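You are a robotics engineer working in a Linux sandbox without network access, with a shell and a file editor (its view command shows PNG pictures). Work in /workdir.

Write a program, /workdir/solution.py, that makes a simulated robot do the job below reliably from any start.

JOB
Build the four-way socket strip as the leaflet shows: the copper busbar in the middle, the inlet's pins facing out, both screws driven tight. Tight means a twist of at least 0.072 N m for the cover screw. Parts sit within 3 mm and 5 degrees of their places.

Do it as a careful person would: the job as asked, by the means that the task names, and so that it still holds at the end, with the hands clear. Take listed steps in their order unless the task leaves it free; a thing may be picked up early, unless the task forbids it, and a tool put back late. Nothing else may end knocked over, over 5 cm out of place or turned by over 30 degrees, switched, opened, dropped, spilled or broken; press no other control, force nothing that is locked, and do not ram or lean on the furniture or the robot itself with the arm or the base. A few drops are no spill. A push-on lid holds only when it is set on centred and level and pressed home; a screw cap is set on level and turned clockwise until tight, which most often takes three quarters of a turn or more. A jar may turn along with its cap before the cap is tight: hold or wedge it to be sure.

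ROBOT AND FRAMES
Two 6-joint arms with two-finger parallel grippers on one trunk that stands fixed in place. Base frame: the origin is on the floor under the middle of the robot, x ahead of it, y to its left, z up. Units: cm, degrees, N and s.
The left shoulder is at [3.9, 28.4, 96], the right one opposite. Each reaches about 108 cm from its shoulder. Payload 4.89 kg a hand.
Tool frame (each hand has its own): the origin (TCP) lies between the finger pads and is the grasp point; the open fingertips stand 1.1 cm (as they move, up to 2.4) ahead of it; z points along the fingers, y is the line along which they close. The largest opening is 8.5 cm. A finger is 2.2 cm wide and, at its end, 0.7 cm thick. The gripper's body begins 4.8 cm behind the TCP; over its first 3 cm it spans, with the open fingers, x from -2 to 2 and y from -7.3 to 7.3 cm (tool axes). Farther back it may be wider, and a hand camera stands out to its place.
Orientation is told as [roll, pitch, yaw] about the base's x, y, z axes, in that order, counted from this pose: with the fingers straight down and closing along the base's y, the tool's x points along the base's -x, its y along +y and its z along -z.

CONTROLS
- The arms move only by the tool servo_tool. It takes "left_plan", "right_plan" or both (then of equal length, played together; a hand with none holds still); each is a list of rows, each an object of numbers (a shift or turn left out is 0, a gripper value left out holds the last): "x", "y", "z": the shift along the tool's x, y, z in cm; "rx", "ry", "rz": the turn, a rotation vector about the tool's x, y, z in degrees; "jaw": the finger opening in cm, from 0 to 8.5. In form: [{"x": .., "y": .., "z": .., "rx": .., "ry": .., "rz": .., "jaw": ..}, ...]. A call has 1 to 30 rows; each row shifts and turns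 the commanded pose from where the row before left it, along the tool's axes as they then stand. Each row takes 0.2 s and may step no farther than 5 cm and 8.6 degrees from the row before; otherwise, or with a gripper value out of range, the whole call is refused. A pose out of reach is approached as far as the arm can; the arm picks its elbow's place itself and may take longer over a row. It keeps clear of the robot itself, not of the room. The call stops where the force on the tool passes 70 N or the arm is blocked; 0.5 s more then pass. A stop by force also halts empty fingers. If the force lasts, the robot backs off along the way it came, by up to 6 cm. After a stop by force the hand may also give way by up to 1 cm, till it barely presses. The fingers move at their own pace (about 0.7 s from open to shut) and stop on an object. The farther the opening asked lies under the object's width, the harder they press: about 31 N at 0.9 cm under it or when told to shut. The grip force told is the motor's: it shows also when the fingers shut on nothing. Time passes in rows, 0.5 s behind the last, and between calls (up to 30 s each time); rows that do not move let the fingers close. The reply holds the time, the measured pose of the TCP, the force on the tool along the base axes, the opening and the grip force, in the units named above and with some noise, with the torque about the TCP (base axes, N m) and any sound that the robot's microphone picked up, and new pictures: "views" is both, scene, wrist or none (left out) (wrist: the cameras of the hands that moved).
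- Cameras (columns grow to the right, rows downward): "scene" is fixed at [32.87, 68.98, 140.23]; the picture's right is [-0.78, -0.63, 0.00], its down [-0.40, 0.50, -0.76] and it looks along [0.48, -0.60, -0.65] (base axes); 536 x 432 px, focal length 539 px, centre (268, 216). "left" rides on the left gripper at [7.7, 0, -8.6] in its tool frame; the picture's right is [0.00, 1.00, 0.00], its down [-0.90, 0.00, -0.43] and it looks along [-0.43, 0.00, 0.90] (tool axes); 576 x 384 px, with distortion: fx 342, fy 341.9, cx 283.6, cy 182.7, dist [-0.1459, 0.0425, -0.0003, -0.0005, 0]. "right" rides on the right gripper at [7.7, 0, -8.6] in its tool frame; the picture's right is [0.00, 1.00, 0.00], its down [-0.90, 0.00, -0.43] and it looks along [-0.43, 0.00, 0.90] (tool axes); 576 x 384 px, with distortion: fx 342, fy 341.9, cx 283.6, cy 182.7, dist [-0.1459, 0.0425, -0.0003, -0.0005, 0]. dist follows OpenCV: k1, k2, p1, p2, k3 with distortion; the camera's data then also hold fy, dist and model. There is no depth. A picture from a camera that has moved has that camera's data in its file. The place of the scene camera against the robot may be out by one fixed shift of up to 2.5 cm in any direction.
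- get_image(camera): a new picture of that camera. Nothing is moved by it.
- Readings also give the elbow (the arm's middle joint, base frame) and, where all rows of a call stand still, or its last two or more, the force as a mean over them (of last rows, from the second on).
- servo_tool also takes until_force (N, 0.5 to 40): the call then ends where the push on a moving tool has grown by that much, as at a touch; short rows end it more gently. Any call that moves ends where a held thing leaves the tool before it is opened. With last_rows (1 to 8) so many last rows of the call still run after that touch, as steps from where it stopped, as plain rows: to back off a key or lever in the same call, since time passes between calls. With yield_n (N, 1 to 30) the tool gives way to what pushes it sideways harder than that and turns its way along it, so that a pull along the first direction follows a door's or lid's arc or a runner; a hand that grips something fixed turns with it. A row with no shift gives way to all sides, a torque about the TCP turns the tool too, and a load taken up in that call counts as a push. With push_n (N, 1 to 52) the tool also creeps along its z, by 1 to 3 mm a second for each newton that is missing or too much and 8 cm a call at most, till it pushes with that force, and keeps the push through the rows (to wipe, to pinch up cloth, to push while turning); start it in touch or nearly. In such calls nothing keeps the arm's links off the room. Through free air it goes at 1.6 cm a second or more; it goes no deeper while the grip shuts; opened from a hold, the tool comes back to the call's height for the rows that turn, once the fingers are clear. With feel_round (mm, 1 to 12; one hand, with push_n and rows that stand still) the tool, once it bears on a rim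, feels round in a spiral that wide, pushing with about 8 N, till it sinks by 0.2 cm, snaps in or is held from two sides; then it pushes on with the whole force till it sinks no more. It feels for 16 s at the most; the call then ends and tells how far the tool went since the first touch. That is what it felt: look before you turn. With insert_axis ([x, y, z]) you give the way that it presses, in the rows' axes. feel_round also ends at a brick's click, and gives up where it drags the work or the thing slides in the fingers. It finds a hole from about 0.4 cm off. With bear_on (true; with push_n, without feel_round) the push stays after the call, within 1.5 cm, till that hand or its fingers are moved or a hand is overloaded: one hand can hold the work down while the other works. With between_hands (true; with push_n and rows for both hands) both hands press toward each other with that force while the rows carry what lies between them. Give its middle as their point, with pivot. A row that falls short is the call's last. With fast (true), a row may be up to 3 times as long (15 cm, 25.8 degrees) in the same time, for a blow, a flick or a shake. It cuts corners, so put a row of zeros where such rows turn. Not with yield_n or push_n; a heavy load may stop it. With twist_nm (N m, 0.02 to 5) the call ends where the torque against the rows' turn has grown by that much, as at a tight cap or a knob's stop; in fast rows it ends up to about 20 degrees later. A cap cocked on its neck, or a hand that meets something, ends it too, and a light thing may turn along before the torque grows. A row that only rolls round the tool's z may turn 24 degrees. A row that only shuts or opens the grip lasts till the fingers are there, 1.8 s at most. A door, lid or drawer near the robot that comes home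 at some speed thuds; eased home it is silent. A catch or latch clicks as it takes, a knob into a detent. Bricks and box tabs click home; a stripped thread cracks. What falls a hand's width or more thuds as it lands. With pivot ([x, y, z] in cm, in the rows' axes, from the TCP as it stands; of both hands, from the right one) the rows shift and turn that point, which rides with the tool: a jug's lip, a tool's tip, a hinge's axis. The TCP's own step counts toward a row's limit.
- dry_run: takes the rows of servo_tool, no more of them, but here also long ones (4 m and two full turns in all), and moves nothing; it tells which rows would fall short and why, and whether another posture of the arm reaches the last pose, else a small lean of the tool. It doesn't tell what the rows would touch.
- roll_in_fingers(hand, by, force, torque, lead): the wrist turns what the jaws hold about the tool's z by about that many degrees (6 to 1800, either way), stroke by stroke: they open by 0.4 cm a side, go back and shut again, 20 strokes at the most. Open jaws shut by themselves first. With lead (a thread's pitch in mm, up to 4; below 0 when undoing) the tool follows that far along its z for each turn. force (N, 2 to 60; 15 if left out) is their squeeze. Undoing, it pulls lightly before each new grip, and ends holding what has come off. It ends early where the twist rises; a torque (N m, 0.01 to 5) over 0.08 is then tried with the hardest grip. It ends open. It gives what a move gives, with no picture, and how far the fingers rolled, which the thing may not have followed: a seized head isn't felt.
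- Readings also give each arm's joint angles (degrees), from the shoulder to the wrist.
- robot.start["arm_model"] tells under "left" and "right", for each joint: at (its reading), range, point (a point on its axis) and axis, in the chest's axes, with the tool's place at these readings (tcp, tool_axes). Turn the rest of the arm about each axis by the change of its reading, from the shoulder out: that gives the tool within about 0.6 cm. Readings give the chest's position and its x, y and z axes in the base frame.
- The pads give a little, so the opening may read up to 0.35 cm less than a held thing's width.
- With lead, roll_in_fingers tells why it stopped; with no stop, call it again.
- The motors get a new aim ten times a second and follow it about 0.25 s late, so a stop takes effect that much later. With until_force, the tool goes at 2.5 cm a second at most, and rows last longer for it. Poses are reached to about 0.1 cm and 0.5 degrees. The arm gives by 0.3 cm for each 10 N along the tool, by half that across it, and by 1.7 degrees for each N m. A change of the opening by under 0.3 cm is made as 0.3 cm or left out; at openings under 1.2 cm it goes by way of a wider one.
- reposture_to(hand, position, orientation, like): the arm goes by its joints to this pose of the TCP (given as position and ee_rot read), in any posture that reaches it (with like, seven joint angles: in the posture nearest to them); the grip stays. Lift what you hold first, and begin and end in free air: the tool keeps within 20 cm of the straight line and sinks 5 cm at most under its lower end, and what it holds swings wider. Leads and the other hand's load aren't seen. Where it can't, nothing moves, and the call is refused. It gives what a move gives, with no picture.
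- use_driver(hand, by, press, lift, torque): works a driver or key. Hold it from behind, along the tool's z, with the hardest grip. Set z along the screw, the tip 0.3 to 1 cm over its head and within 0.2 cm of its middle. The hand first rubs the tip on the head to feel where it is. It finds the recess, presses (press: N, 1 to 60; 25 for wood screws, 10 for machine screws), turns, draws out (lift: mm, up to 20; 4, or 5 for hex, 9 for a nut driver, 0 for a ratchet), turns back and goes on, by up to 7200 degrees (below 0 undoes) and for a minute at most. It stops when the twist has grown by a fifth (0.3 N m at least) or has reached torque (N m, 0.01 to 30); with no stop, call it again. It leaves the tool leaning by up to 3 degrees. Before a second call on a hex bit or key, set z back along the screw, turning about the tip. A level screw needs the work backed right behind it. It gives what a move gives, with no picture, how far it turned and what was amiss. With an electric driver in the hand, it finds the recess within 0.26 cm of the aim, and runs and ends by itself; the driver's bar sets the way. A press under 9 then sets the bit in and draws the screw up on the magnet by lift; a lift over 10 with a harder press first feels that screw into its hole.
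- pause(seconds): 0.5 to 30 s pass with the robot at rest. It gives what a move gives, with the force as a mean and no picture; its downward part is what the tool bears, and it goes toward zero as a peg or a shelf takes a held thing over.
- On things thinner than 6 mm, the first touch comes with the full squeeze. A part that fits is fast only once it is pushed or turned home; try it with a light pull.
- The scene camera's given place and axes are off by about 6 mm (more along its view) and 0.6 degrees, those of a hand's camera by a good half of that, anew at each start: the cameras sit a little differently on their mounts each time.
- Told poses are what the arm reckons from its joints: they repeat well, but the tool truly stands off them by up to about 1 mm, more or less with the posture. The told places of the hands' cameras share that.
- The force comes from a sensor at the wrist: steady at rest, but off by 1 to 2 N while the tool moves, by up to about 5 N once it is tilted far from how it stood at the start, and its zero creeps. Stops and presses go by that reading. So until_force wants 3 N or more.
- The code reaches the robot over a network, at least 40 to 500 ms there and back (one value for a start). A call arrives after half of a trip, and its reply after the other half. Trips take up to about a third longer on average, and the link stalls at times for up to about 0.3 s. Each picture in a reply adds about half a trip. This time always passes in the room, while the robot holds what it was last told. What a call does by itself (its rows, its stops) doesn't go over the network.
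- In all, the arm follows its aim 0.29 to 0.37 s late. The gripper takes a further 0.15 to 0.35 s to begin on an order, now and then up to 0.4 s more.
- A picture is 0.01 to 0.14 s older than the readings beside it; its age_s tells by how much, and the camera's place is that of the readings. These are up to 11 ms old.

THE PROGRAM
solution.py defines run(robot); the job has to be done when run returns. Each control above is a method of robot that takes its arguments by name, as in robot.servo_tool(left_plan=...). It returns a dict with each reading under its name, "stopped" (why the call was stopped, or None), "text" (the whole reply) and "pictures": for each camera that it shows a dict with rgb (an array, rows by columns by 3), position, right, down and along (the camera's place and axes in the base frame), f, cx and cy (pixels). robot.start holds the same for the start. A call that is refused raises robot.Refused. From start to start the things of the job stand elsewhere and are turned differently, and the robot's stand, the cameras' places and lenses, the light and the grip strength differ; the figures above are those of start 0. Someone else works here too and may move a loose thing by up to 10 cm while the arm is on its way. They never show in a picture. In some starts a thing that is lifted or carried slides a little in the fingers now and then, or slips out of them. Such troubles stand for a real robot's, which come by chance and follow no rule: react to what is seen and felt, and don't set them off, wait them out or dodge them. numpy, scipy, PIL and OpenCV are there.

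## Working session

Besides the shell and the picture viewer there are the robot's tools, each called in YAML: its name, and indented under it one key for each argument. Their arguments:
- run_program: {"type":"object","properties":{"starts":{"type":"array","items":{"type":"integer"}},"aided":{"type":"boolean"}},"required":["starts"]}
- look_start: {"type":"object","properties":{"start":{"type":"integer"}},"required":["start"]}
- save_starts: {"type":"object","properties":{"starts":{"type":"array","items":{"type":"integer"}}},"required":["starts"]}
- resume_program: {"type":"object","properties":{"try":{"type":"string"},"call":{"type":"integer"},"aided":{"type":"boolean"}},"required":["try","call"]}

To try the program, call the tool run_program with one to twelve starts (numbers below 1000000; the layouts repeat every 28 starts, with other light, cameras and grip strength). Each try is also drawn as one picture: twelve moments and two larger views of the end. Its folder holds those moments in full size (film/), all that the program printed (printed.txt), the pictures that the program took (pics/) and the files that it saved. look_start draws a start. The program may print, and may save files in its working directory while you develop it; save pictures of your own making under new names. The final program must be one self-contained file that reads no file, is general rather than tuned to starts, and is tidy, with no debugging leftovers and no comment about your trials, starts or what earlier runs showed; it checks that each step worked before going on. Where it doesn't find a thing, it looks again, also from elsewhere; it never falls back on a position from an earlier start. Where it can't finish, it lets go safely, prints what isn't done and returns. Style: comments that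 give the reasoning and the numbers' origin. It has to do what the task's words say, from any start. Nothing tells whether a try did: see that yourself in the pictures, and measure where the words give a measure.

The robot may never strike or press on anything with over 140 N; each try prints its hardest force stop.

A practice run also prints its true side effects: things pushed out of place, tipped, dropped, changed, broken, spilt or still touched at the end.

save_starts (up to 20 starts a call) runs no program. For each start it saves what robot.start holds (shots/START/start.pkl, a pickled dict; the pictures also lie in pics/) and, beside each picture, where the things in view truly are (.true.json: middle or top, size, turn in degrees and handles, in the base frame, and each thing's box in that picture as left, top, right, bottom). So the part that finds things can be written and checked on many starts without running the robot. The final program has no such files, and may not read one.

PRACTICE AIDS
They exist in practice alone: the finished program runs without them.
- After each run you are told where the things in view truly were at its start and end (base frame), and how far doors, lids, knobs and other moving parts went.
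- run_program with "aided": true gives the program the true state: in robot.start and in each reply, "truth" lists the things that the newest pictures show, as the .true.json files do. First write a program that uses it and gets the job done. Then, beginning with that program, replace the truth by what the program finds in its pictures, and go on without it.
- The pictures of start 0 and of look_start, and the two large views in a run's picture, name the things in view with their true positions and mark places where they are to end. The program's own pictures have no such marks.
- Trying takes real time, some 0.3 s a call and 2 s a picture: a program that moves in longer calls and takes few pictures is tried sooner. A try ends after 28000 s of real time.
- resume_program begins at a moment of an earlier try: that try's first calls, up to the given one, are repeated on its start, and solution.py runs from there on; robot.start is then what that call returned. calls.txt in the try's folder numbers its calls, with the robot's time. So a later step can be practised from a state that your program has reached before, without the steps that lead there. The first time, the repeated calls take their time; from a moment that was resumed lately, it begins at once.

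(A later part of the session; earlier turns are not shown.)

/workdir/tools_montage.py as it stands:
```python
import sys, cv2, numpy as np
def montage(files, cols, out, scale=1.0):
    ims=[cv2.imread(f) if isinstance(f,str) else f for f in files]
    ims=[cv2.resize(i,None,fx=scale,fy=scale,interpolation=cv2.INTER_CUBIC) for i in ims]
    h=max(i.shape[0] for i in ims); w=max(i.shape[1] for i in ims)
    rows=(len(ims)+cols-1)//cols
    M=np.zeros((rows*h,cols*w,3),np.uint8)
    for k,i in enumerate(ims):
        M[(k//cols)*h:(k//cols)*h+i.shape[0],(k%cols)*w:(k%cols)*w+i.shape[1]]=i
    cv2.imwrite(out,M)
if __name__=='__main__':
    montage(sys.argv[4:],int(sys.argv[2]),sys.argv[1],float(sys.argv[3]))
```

run_program:
  starts: [0]
  aided: true

```text
start 0: the program ran to its end; ended at 309 s after 174 calls; force stops 0; side effects: none; picture: runs/005_start0/film.png
truly, at the start (base frame, cm): strip base middle [76.9, 6.6, 75.7], turned -95.0 degrees; brass busbar middle [64.5, 37.6, 75.2], turned -92.0 degrees; copper busbar middle [85.8, 28.8, 74.8], turned 176.0 degrees; brass busbar middle [68.1, 37.6, 75.2], turned -92.0 degrees; socket insert middle [80.8, 46.0, 75.1], turned 136.0 degrees; safety shutter middle [67.9, -41.9, 74.5], turned -32.0 degrees; socket insert middle [84.9, 36.0, 75.1], turned 180.0 degrees; safety shutter middle [62.6, 7.9, 74.5], turned -84.0 degrees; socket insert middle [68.8, 16.4, 75.1], turned 10.0 degrees; safety shutter middle [105.0, -25.4, 74.5], turned -93.0 degrees; socket insert middle [94.5, 35.2, 75.1], turned -29.0 degrees; safety shutter middle [76.5, -22.0, 74.5], turned -64.0 degrees; power inlet middle [69.5, -35.9, 75.2], turned -32.0 degrees; overload cutout middle [81.6, -24.0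, 75.8], turned 178.0 degrees; surge block middle [62.7, -6.9, 75.1], turned 127.0 degrees; rocker unit middle [61.2, -27.6, 75.9], turned -62.0 degrees
truly, at the end (base frame, cm): strip base middle [76.9, 6.6, 75.7], turned -95.0 degrees; brass busbar middle [64.5, 37.6, 75.2], turned -92.0 degrees; copper busbar middle [85.8, 28.8, 74.8], turned 176.0 degrees; brass busbar middle [68.1, 37.6, 75.2], turned -92.0 degrees; socket insert middle [80.8, 46.0, 75.1], turned 136.0 degrees; safety shutter middle [67.9, -41.9, 74.5], turned -32.0 degrees; socket insert middle [84.9, 36.0, 75.1], turned 180.0 degrees; safety shutter middle [62.6, 7.9, 74.5], turned -84.0 degrees; socket insert middle [68.8, 16.4, 75.1], turned 10.0 degrees; safety shutter middle [105.0, -25.4, 74.5], turned -93.0 degrees; socket insert middle [94.5, 35.2, 75.1], turned -29.0 degrees; safety shutter middle [76.5, -22.0, 74.5], turned -64.0 degrees; power inlet middle [69.5, -35.9, 75.2], turned -32.0 degrees; overload cutout middle [81.6, -24.0, 75.8], turned 178.0 degrees; surge block middle [62.7, -6.9, 75.1], turned 127.0 degrees; rocker unit middle [61.2, -27.6, 75.9], turned -62.0 degrees
1  0.1 -0. ] [0.0, -0.2, 0.1] 56.8
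yaw0 err [-0.2  0.1  0.7] rot [-0.  -0.1 -0.1] [-0.6, -0.2, -0.1] 60.2
zero err [-0.2  0.2  0.7] rot [-0.  -0.1 -0.2] [-0.5, -0.2, 0.0] 61.4
look err [-0.69  0.    0.6 ] rot [-0.1  0.  -0.2] [-0.2, 0.1, 1.1] 62.9
look err [0.41 0.1  0.6 ] rot [0.1 0.1 0. ] [-0.4, 0.1, -0.4] 66.8
look err [0.11 1.1  0.4 ] rot [-0.2  0.1 -0.1] [0.3, -1.2, 0.2] 73.0
look err [-0.39  0.6   0.8 ] rot [ 0.3 -0.  -0.1] [0.4, 0.3, 0.5] 77.0
look err [-0.79  0.4   0.6 ] rot [ 0.1  0.1 -0.1] [-0.7, -0.7, -0.1] 81.0
look err [-0.89  0.8   0.4 ] rot [-0.2  0.2 -0.1] [0.6, -0.3, -0.7] 87.2
look err [-1.08  1.   -0.2 ] rot [ 0.4 -0.  -0.2] [0.4, 0.7, 0.9] 91.1
look err [-1.58  0.7   0.2 ] rot [ 0.   0.2 -0.2] [-0.1, -0.1, 0.6] 95.1
look err [-1.08  1.5   0.6 ] rot [-0.1  0.1 -0.5] [-0.5, -0.7, 0.2] 101.3
look err [ 0.17  0.6  -1.14] rot [ 0.   0.  -0.5] [1.0, 0.2, -0.2] 107.1
look err [-2.63  1.6  -1.14] rot [ 0.09 -0.3  -0.54] [1.5, 0.0, -0.4] 109.4
STOP None ['left hand out of reach, approached as far as the arm can: row 1 (row 1: joint 3 at its end (1 is at the shoulder); short by 3.4 cm and 0.0 degrees)']
look err [0. 0. 0.] rot [0. 0. 0.] [2.2, -0.1, -0.2] 111.2
STOP None ['right hand out of reach, approached as far as the arm can: row 14 (row 14: joint 6 at its end (1 is at the shoulder); short by 0.2 cm and 4.0 degrees)']
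STOP None ['right hand out of reach, approached as far as the arm can: row 1 (row 1: joint 6 at its end (1 is at the shoulder); short by 0.5 cm and 7.0 degrees)']
STOP None ['right hand out of reach, approached as far as the arm can: row 14 (row 14: joint 6 at its end (1 is at the shoulder); short by 0.4 cm and 8.0 degrees)']
STOP None ['right hand out of reach, approached as far as the arm can: row 1 (row 1: joint 6 at its end (1 is at the shoulder); short by 0.5 cm and 7.0 degrees)']
STOP None ['right hand out of reach, approached as far as the arm can: row 1 (row 1: joint 6 at its end (1 is at the shoulder); short by 0.8 cm and 8.0 degrees)']
STOP None ['right hand out of reach, approached as far as the arm can: row 1 (row 1: joint 6 at its end (1 is at the shoulder); short by 1.1 cm and 8.0 degrees)']
STOP None ['right hand out of reach, approached as far as the arm can: row 15 (row 15: joint 6 at its end (1 is at the shoulder); short by 0.2 cm and 5.0 degrees)']
STOP None ['right hand out of reach, approached as far as the arm can: row 1 (row 1: joint 6 at its end (1 is at the shoulder); short by 0.5 cm and 7.0 degrees)']
```

```bash
cd /workdir/runs/005_start0; head -50 printed.txt; python3 ../../tools_montage.py ../../tmp/m.png 3 1.0 base_{0,1,2,3,4,5,6,7,8,9,10,11}.png
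```

```text
move err [-0.3 -0.1 -0.4] rot [0.  0.1 0. ] [0.1, 0.3, 0.0] 4.6
pause err [-0.4  0.1 -0.1] rot [0. 0. 0.] [0.1, 0.0, 0.2] 6.0
pause err [-0.3  0.2 -0.2] rot [0. 0. 0.] [0.0, 0.1, 0.2] 7.4
pause err [-0.3  0.1 -0.2] rot [0. 0. 0.] [0.2, 0.2, 0.1] 8.8
zero err [-0.4  0.2 -0.2] rot [0. 0. 0.] [0.2, 0.2, -0.1] 10.0
zero err [-0.4  0.2 -0.2] rot [0. 0. 0.] [0.2, 0.1, 0.1] 11.2
zero err [-0.4  0.2 -0.2] rot [0. 0. 0.] [0.1, 0.1, 0.0] 12.4
(0.02, 0, 0) err [-0.5  0.2 -0.2] rot [0. 0. 0.] [0.2, 0.1, 0.1] 13.6
(0.02, 0, 0) err [-0.8  0.2 -0.2] rot [0. 0. 0.] [0.1, 0.2, 0.1] 14.8
(0.02, 0, 0) err [ 0.   0.8 -0.1] rot [0. 0. 0.] [0.0, -0.1, 0.0] 16.1
(0.02, 0, 0) err [-0.2  0.6  0.1] rot [0. 0. 0.] [0.1, -0.3, -0.1] 17.3
(-0.02, 0, 0) err [0.  0.6 0.1] rot [0. 0. 0.] [0.2, -0.2, 0.0] 18.5
(-0.02, 0, 0) err [0.2 0.6 0.1] rot [0. 0. 0.] [0.1, 0.0, -0.1] 19.7
(-0.02, 0, 0) err [0.4 0.6 0.1] rot [0. 0. 0.] [0.0, 0.1, -0.2] 20.9
(-0.02, 0, 0) err [0.6 0.6 0.1] rot [0. 0. 0.] [0.2, -0.2, 0.1] 22.1
(0, 0.02, 0) err [0.6 0.4 0.1] rot [0. 0. 0.] [0.2, -0.2, 0.0] 23.4
(0, 0.02, 0) err [0.6 0.2 0.1] rot [0. 0. 0.] [0.3, -0.3, 0.0] 24.6
(0, 0.02, 0) err [0.6 0.  0.1] rot [0. 0. 0.] [0.1, -0.3, 0.1] 25.8
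(0, -0.02, 0) err [0.6 0.2 0.1] rot [0. 0. 0.] [0.1, -0.2, 0.0] 27.0
(0, -0.02, 0) err [0.6 0.4 0.1] rot [0. 0. 0.] [0.1, -0.3, -0.1] 28.2
(0, -0.02, 0) err [0.6 0.6 0.1] rot [0. 0. 0.] [0.1, -0.3, 0.1] 29.4
(0, 0, -0.02) err [0.6 0.6 0.3] rot [0. 0. 0.] [0.1, -0.2, 0.1] 30.6
(0, 0, -0.02) err [0.6 0.6 0.5] rot [0. 0. 0.] [0.3, -0.2, 0.2] 31.9
(0, 0, -0.02) err [0.6 0.6 0.7] rot [0. 0. 0.] [0.1, 0.0, -0.1] 33.1
(0, 0, 0.02) err [0.6 0.6 0.5] rot [0. 0. 0.] [0.0, -0.2, 0.0] 34.3
(0, 0, 0.02) err [0.6 0.6 0.3] rot [0. 0. 0.] [0.4, -0.3, -0.1] 35.5
(0, 0, 0.02) err [0.6 0.6 0.1] rot [0. 0. 0.] [0.3, -0.2, 0.0] 36.7
(0, 0, -2) err [-0.2  0.   0.5] rot [0. 0. 0.] [0.2, -0.7, 1.2] 38.0
(0, 0, -2) err [0.1 0.4 0.3] rot [0. 0. 0.] [0.6, -0.6, 0.6] 39.2
(0, 0, 4) err [-0.1  0.2  0.2] rot [0. 0. 0.] [-0.1, -0.4, 0.2] 40.4
(0, 3, 0) err [-0.1  0.   0.6] rot [-0.1  0.   0. ] [-0.6, -0.5, 0.7] 41.7
(0, -3, 0) err [ 0.1 -0.1  0.1] rot [0.1 0.  0. ] [0.3, -0.3, -0.2] 42.9
(3, 0, 0) err [-0.1  0.3  0.9] rot [0.  0.1 0. ] [1.0, -0.4, -0.5] 44.1
(-3, 0, 0) err [0.  0.6 0.1] rot [ 0.  -0.1  0. ] [0.3, -0.5, 0.4] 45.3
yaw90 err [-0.2  0.4  0.5] rot [ 0.   0.1 -0.1] [-0.1, -0.4, 0.1] 48.7
zero err [-0.2  0.4  0.5] rot [ 0.   0.1 -0.2] [0.0, -0.5, 0.1] 50.0
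yaw-90 err [-0.3  0.3  0.6] rot [-0.1  0.1 -0.1] [-0.1, -0.4, 0.1] 55.6
zero err [-0.2  0.3  0.6] rot [-0.1  0.1 -0. ] [0.0, -0.2, 0.1] 56.8
yaw0 err [-0.2  0.1  0.7] rot [-0.  -0.1 -0.1] [-0.6, -0.2, -0.1] 60.2
zero err [-0.2  0.2  0.7] rot [-0.  -0.1 -0.2] [-0.5, -0.2, 0.0] 61.4
look err [-0.69  0.    0.6 ] rot [-0.1  0.  -0.2] [-0.2, 0.1, 1.1] 62.9
look err [0.41 0.1  0.6 ] rot [0.1 0.1 0. ] [-0.4, 0.1, -0.4] 66.8
look err [0.11 1.1  0.4 ] rot [-0.2  0.1 -0.1] [0.3, -1.2, 0.2] 73.0
look err [-0.39  0.6   0.8 ] rot [ 0.3 -0.  -0.1] [0.4, 0.3, 0.5] 77.0
look err [-0.79  0.4   0.6 ] rot [ 0.1  0.1 -0.1] [-0.7, -0.7, -0.1] 81.0
look err [-0.89  0.8   0.4 ] rot [-0.2  0.2 -0.1] [0.6, -0.3, -0.7] 87.2
look err [-1.08  1.   -0.2 ] rot [ 0.4 -0.  -0.2] [0.4, 0.7, 0.9] 91.1
look err [-1.58  0.7   0.2 ] rot [ 0.   0.2 -0.2] [-0.1, -0.1, 0.6] 95.1
look err [-1.08  1.5   0.6 ] rot [-0.1  0.1 -0.5] [-0.5, -0.7, 0.2] 101.3
look err [ 0.17  0.6  -1.14] rot [ 0.   0.  -0.5] [1.0, 0.2, -0.2] 107.1
```

View /workdir/tmp/m.png

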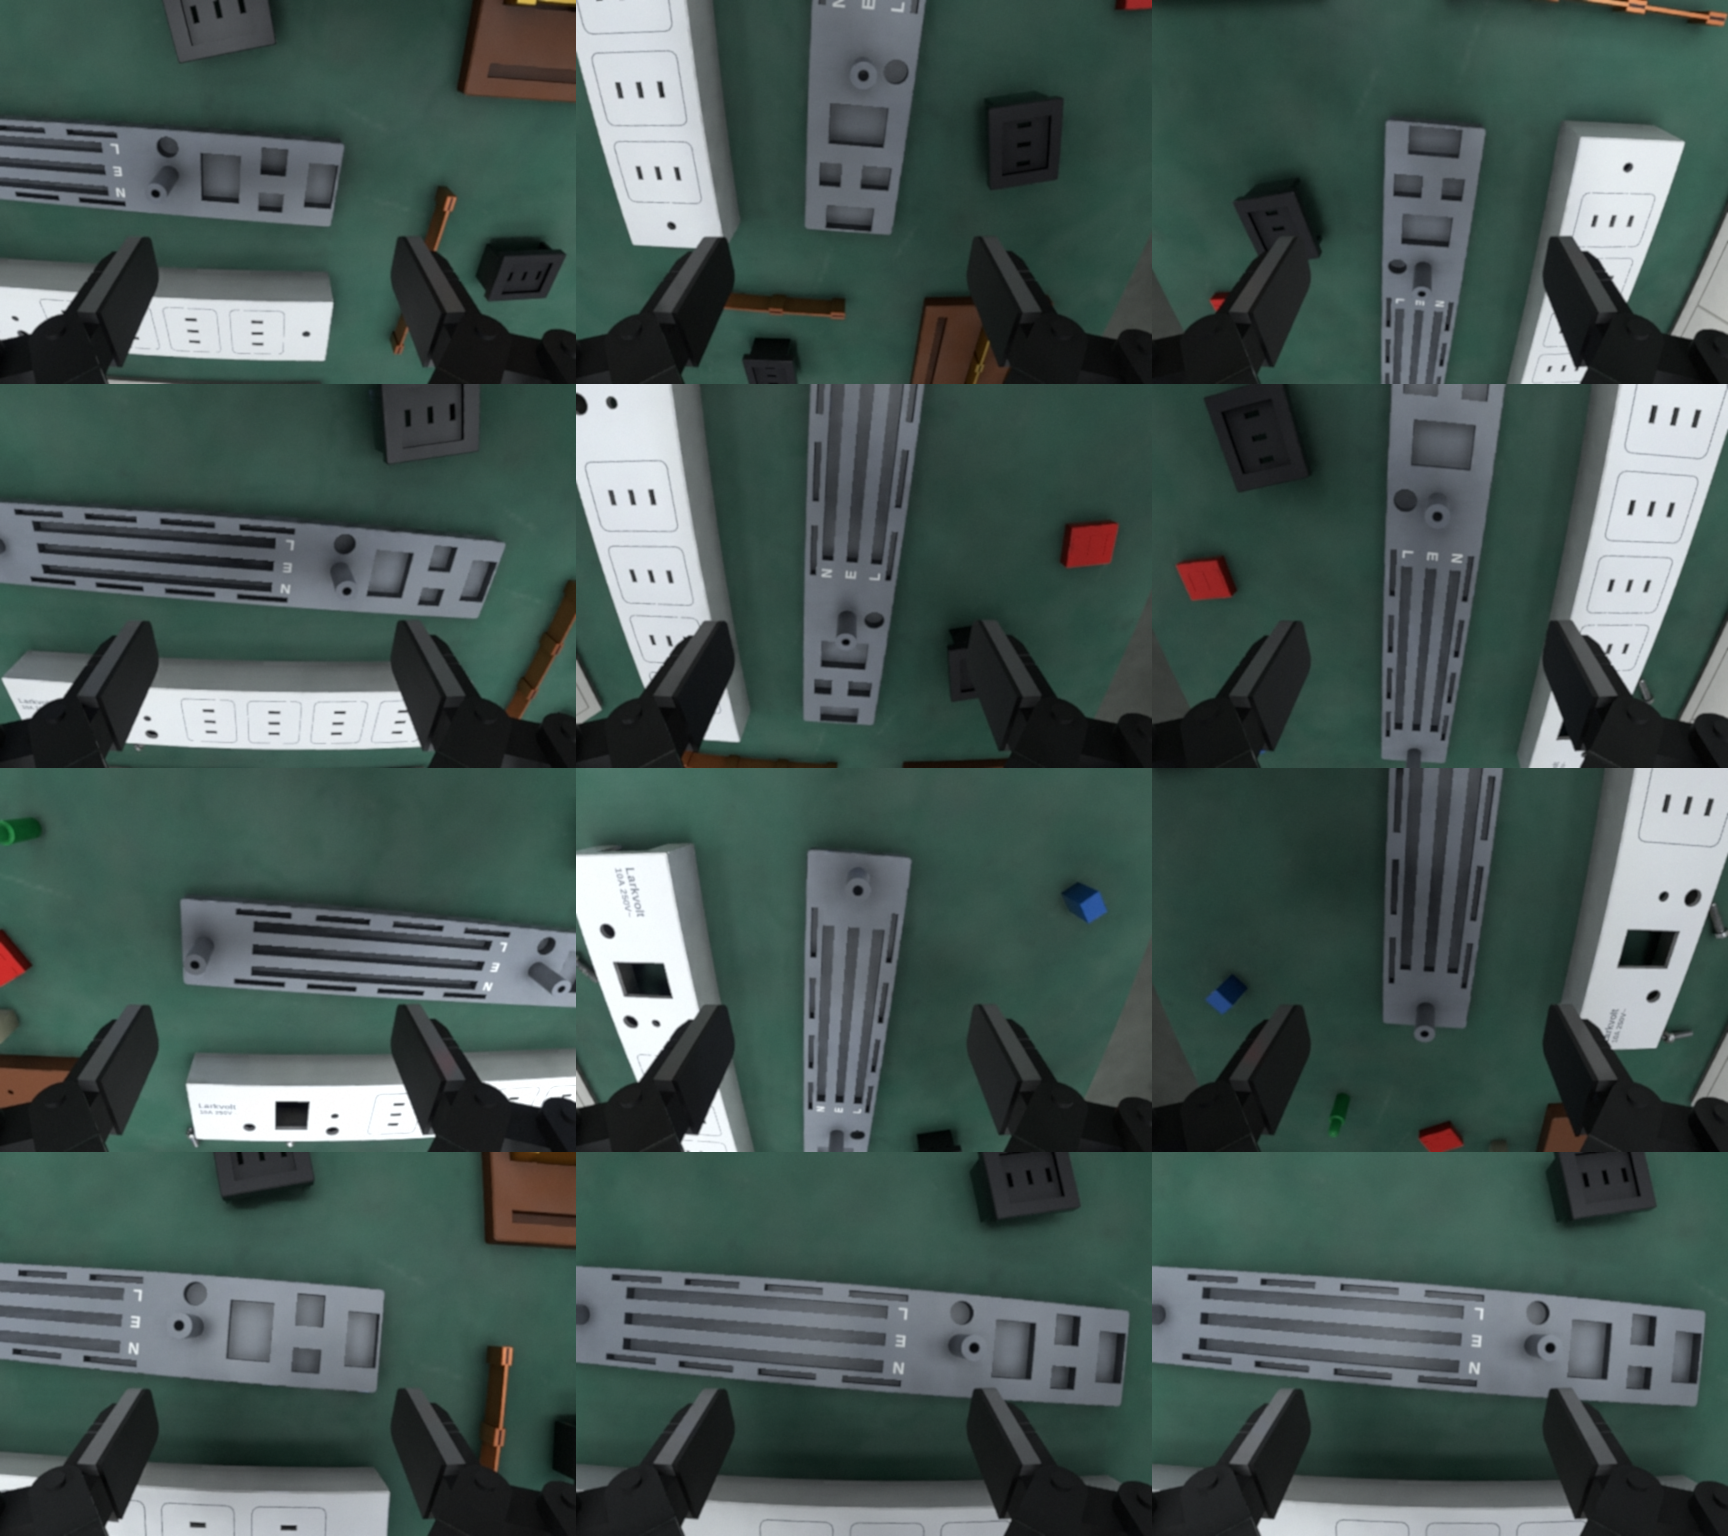

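```bash
cd /workdir/runs/005_start0; python3 - <<'E'
import sys; sys.path.insert(0,'/workdir')
from tools_montage import montage
import cv2
def crop(f,w=90,h=80): 
    i=cv2.imread(f); return i[183-h:183+h,284-w:284+w]
montage([crop(f'{n}_{k}.png',70,65) for n in ('shut','inlet','cut') for k in range(4)],4,'/workdir/tmp/m.png',3)
montage([crop(f'{n}_{k}.png',70,65) for n in ('surge','rock','lens') for k in range(4)],4,'/workdir/tmp/m2.png',3)
montage([crop(f'ins_{k}.png') for k in range(5)]+[crop(f'bus_{k}.png') for k in (0,1,2)],3,'/workdir/tmp/m3.png',3)
E
```

```text
(no output)
```

View /workdir/tmp/m.png

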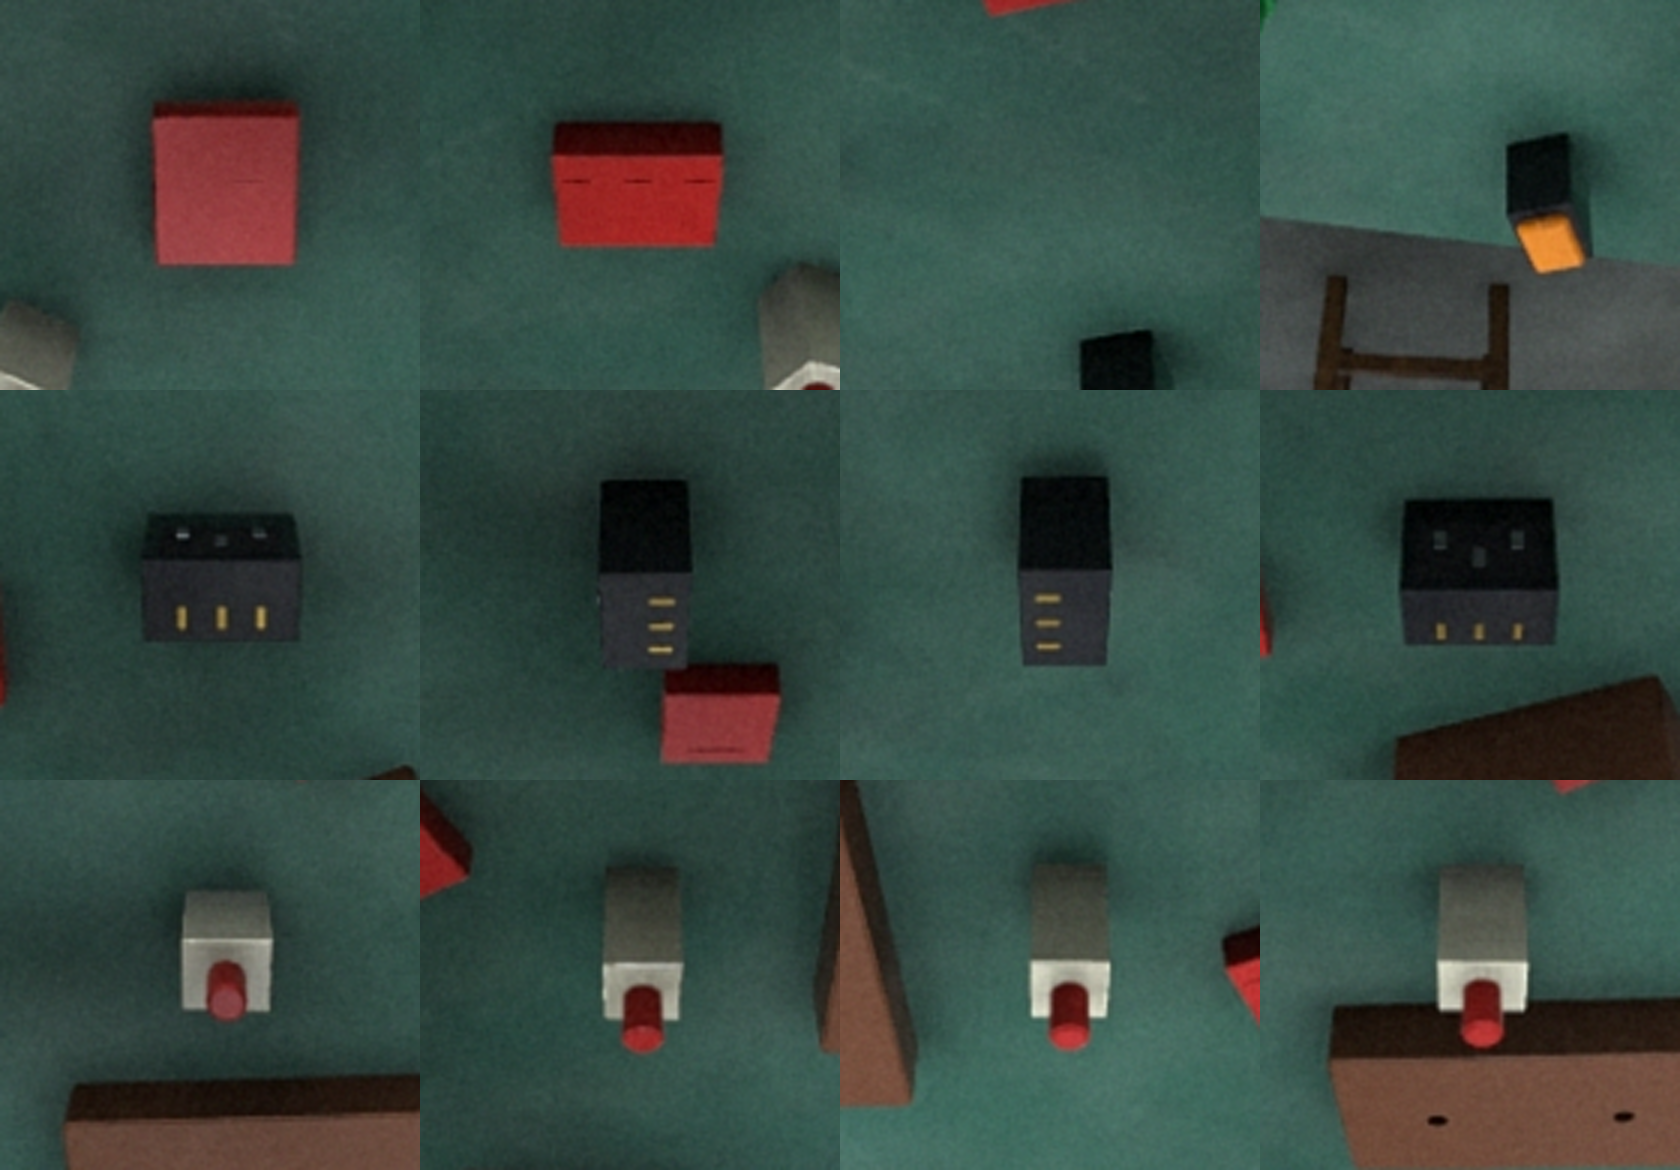

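View /workdir/tmp/m2.png

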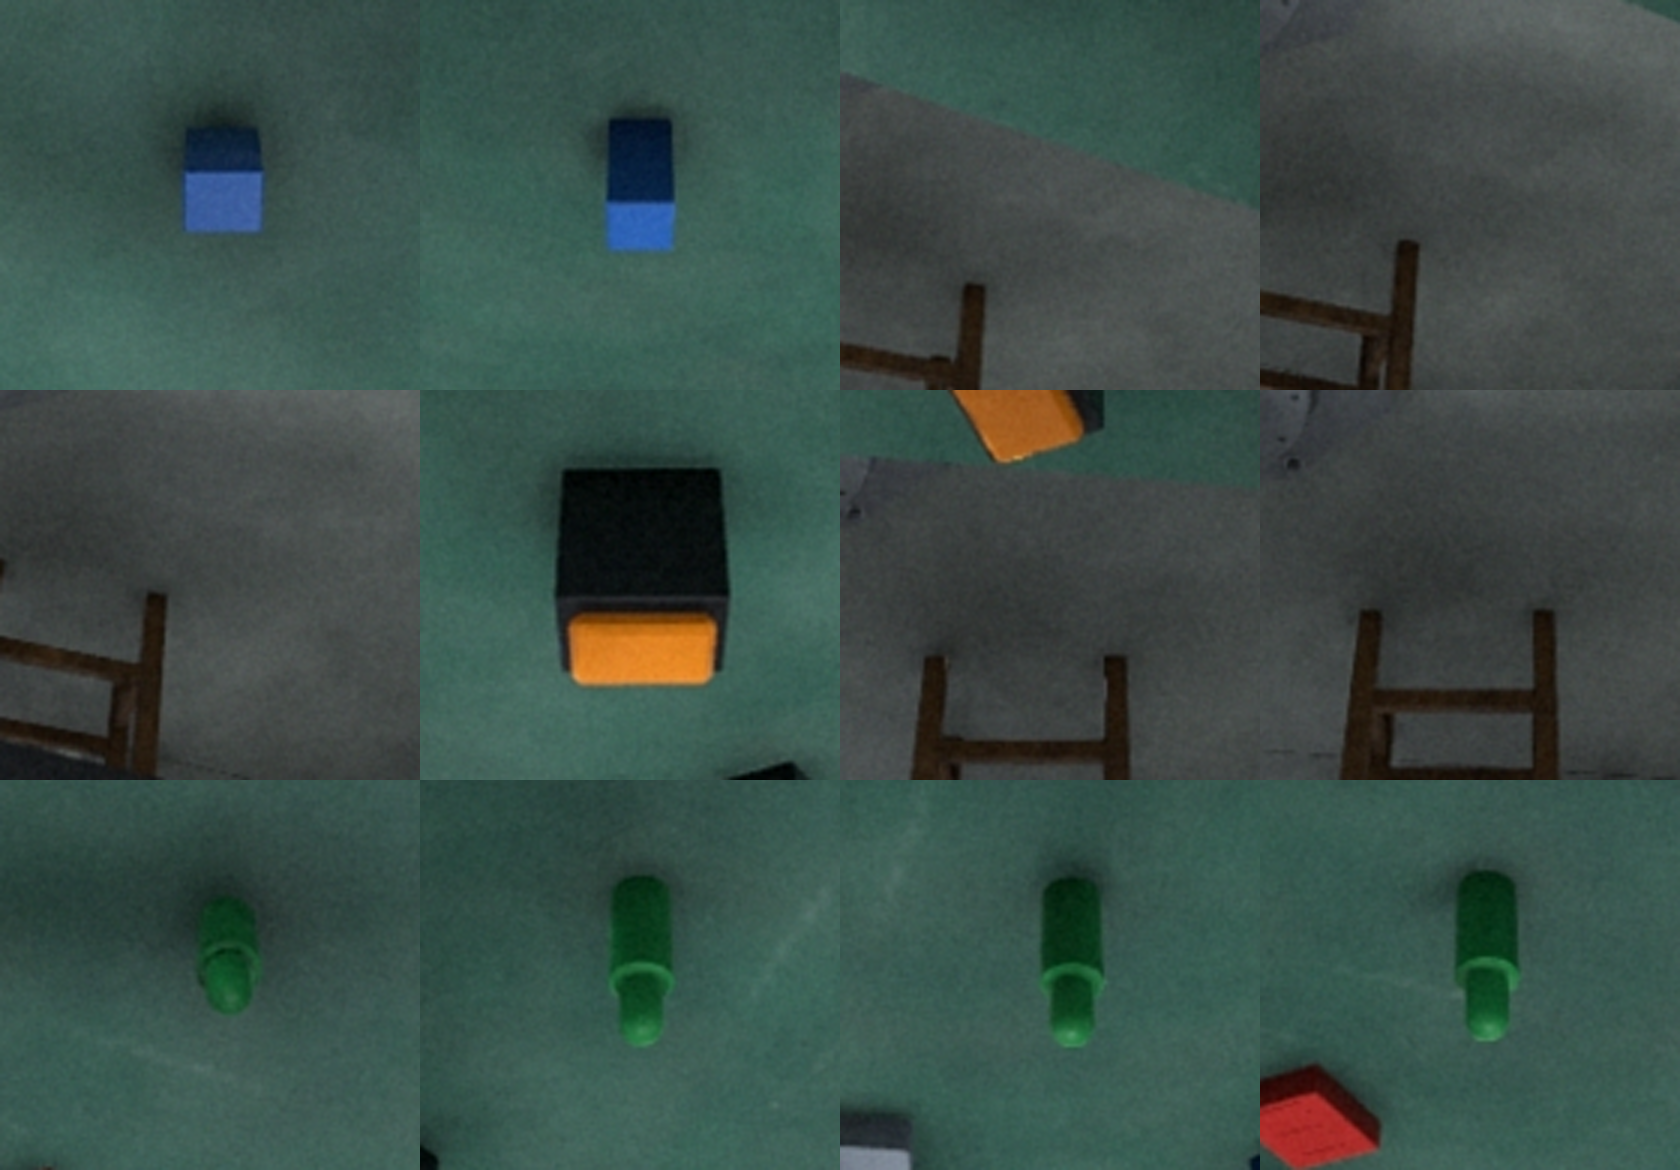

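View /workdir/tmp/m3.png

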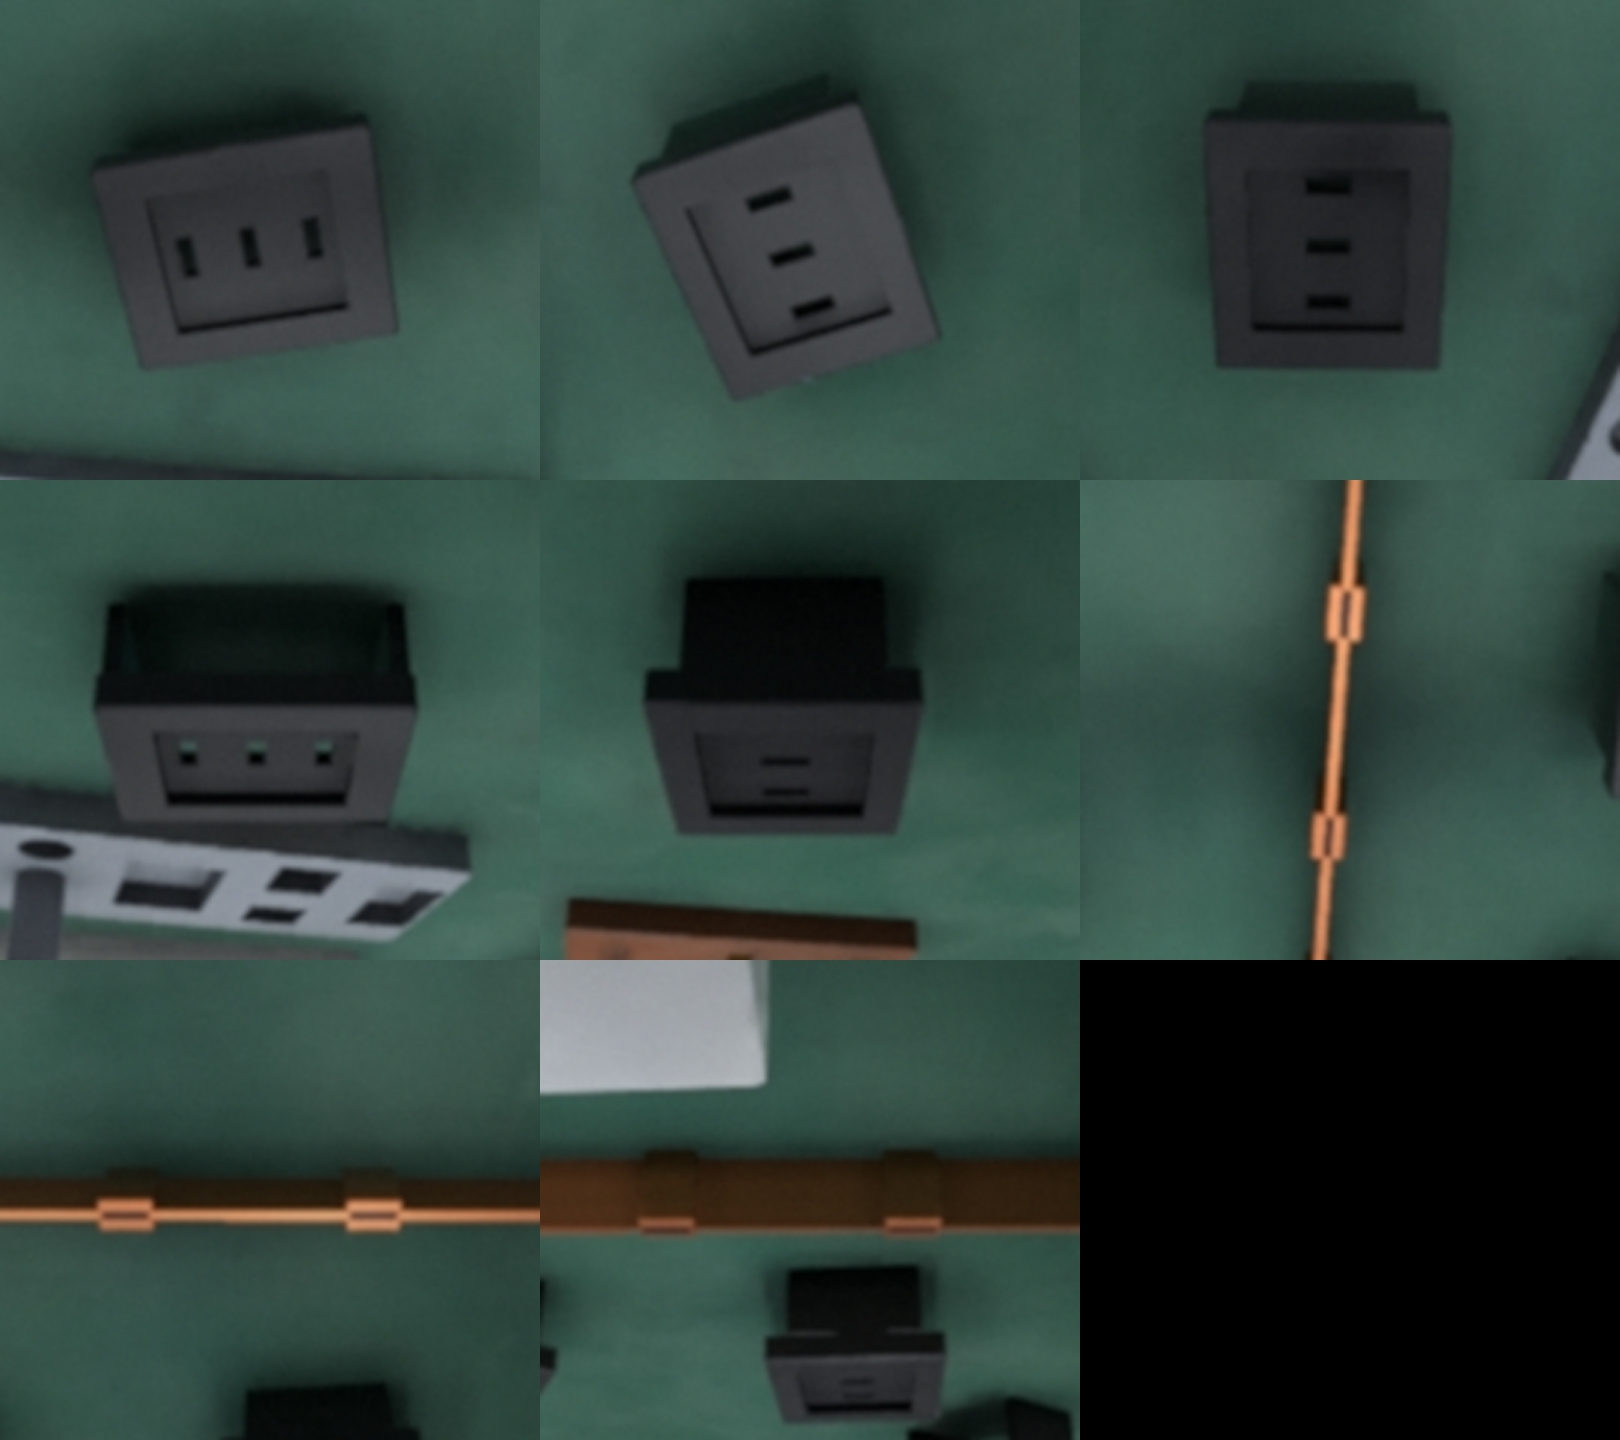

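```bash
cd /workdir
cat > dev/rect.py <<'E'
import numpy as np, cv2, pickle
from scipy.spatial.transform import Rotation as Rot
def camT(pic):
    T=np.eye(4); T[:3,0]=pic['right']; T[:3,1]=pic['down']; T[:3,2]=pic['along']; T[:3,3]=pic['position']
    u,_,v=np.linalg.svd(T[:3,:3]); T[:3,:3]=u@v
    return T
def proj(pic,T,P):
    q=(P-T[:3,3])@T[:3,:3]; x=q[...,0]/q[...,2]; y=q[...,1]/q[...,2]
    k1,k2,p1,p2,k3=pic.get('dist',np.zeros(5)); r=x*x+y*y; s=1+r*(k1+r*(k2+r*k3))
    return np.stack([pic['f']*(x*s+2*p1*x*y+p2*(r+2*x*x))+pic['cx'],pic.get('fy',pic['f'])*(y*s+p1*(r+2*y*y)+2*p2*x*y)+pic['cy']],-1)
def rect(pic,T,c,yaw,z,xr,yr,s=50):
    X,Y=np.meshgrid(np.arange(xr[0],xr[1],1/s),np.arange(yr[1],yr[0],-1/s)); a=np.radians(yaw)
    P=np.stack([c[0]+X*np.cos(a)-Y*np.sin(a),c[1]+X*np.sin(a)+Y*np.cos(a),np.full_like(X,z)],-1)
    uv=proj(pic,T,P).astype(np.float32)
    im=cv2.remap(pic['rgb'][:,:,::-1].copy(),uv[...,0],uv[...,1],cv2.INTER_CUBIC)
    for x in range(int(np.ceil(xr[0])),int(xr[1])+1):
        u=int((x-xr[0])*s); cv2.line(im,(u,0),(u,10),(0,255,255),1); cv2.putText(im,str(x),(u+2,20),0,.4,(0,255,255))
    for y in range(int(np.ceil(yr[0])),int(yr[1])+1):
        v=int((yr[1]-y)*s); cv2.line(im,(0,v),(10,v),(0,255,255),1); cv2.putText(im,str(y),(12,v+4),0,.4,(0,255,255))
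    return im
E
python3 - <<'E'
import sys; sys.path.insert(0,'dev')
from rect import *
ims=[]
for k in (10,3,6):
    pic=pickle.load(open(f'runs/005_start0/base_{k}.pkl','rb'))['pic']
    ims.append(rect(pic,camT(pic),(76.9,6.6),-95,75.0,(-17,17),(-3.5,3.5)))
cv2.imwrite('tmp/m.png',np.vstack(ims))
E
```

```text
(no output)
```

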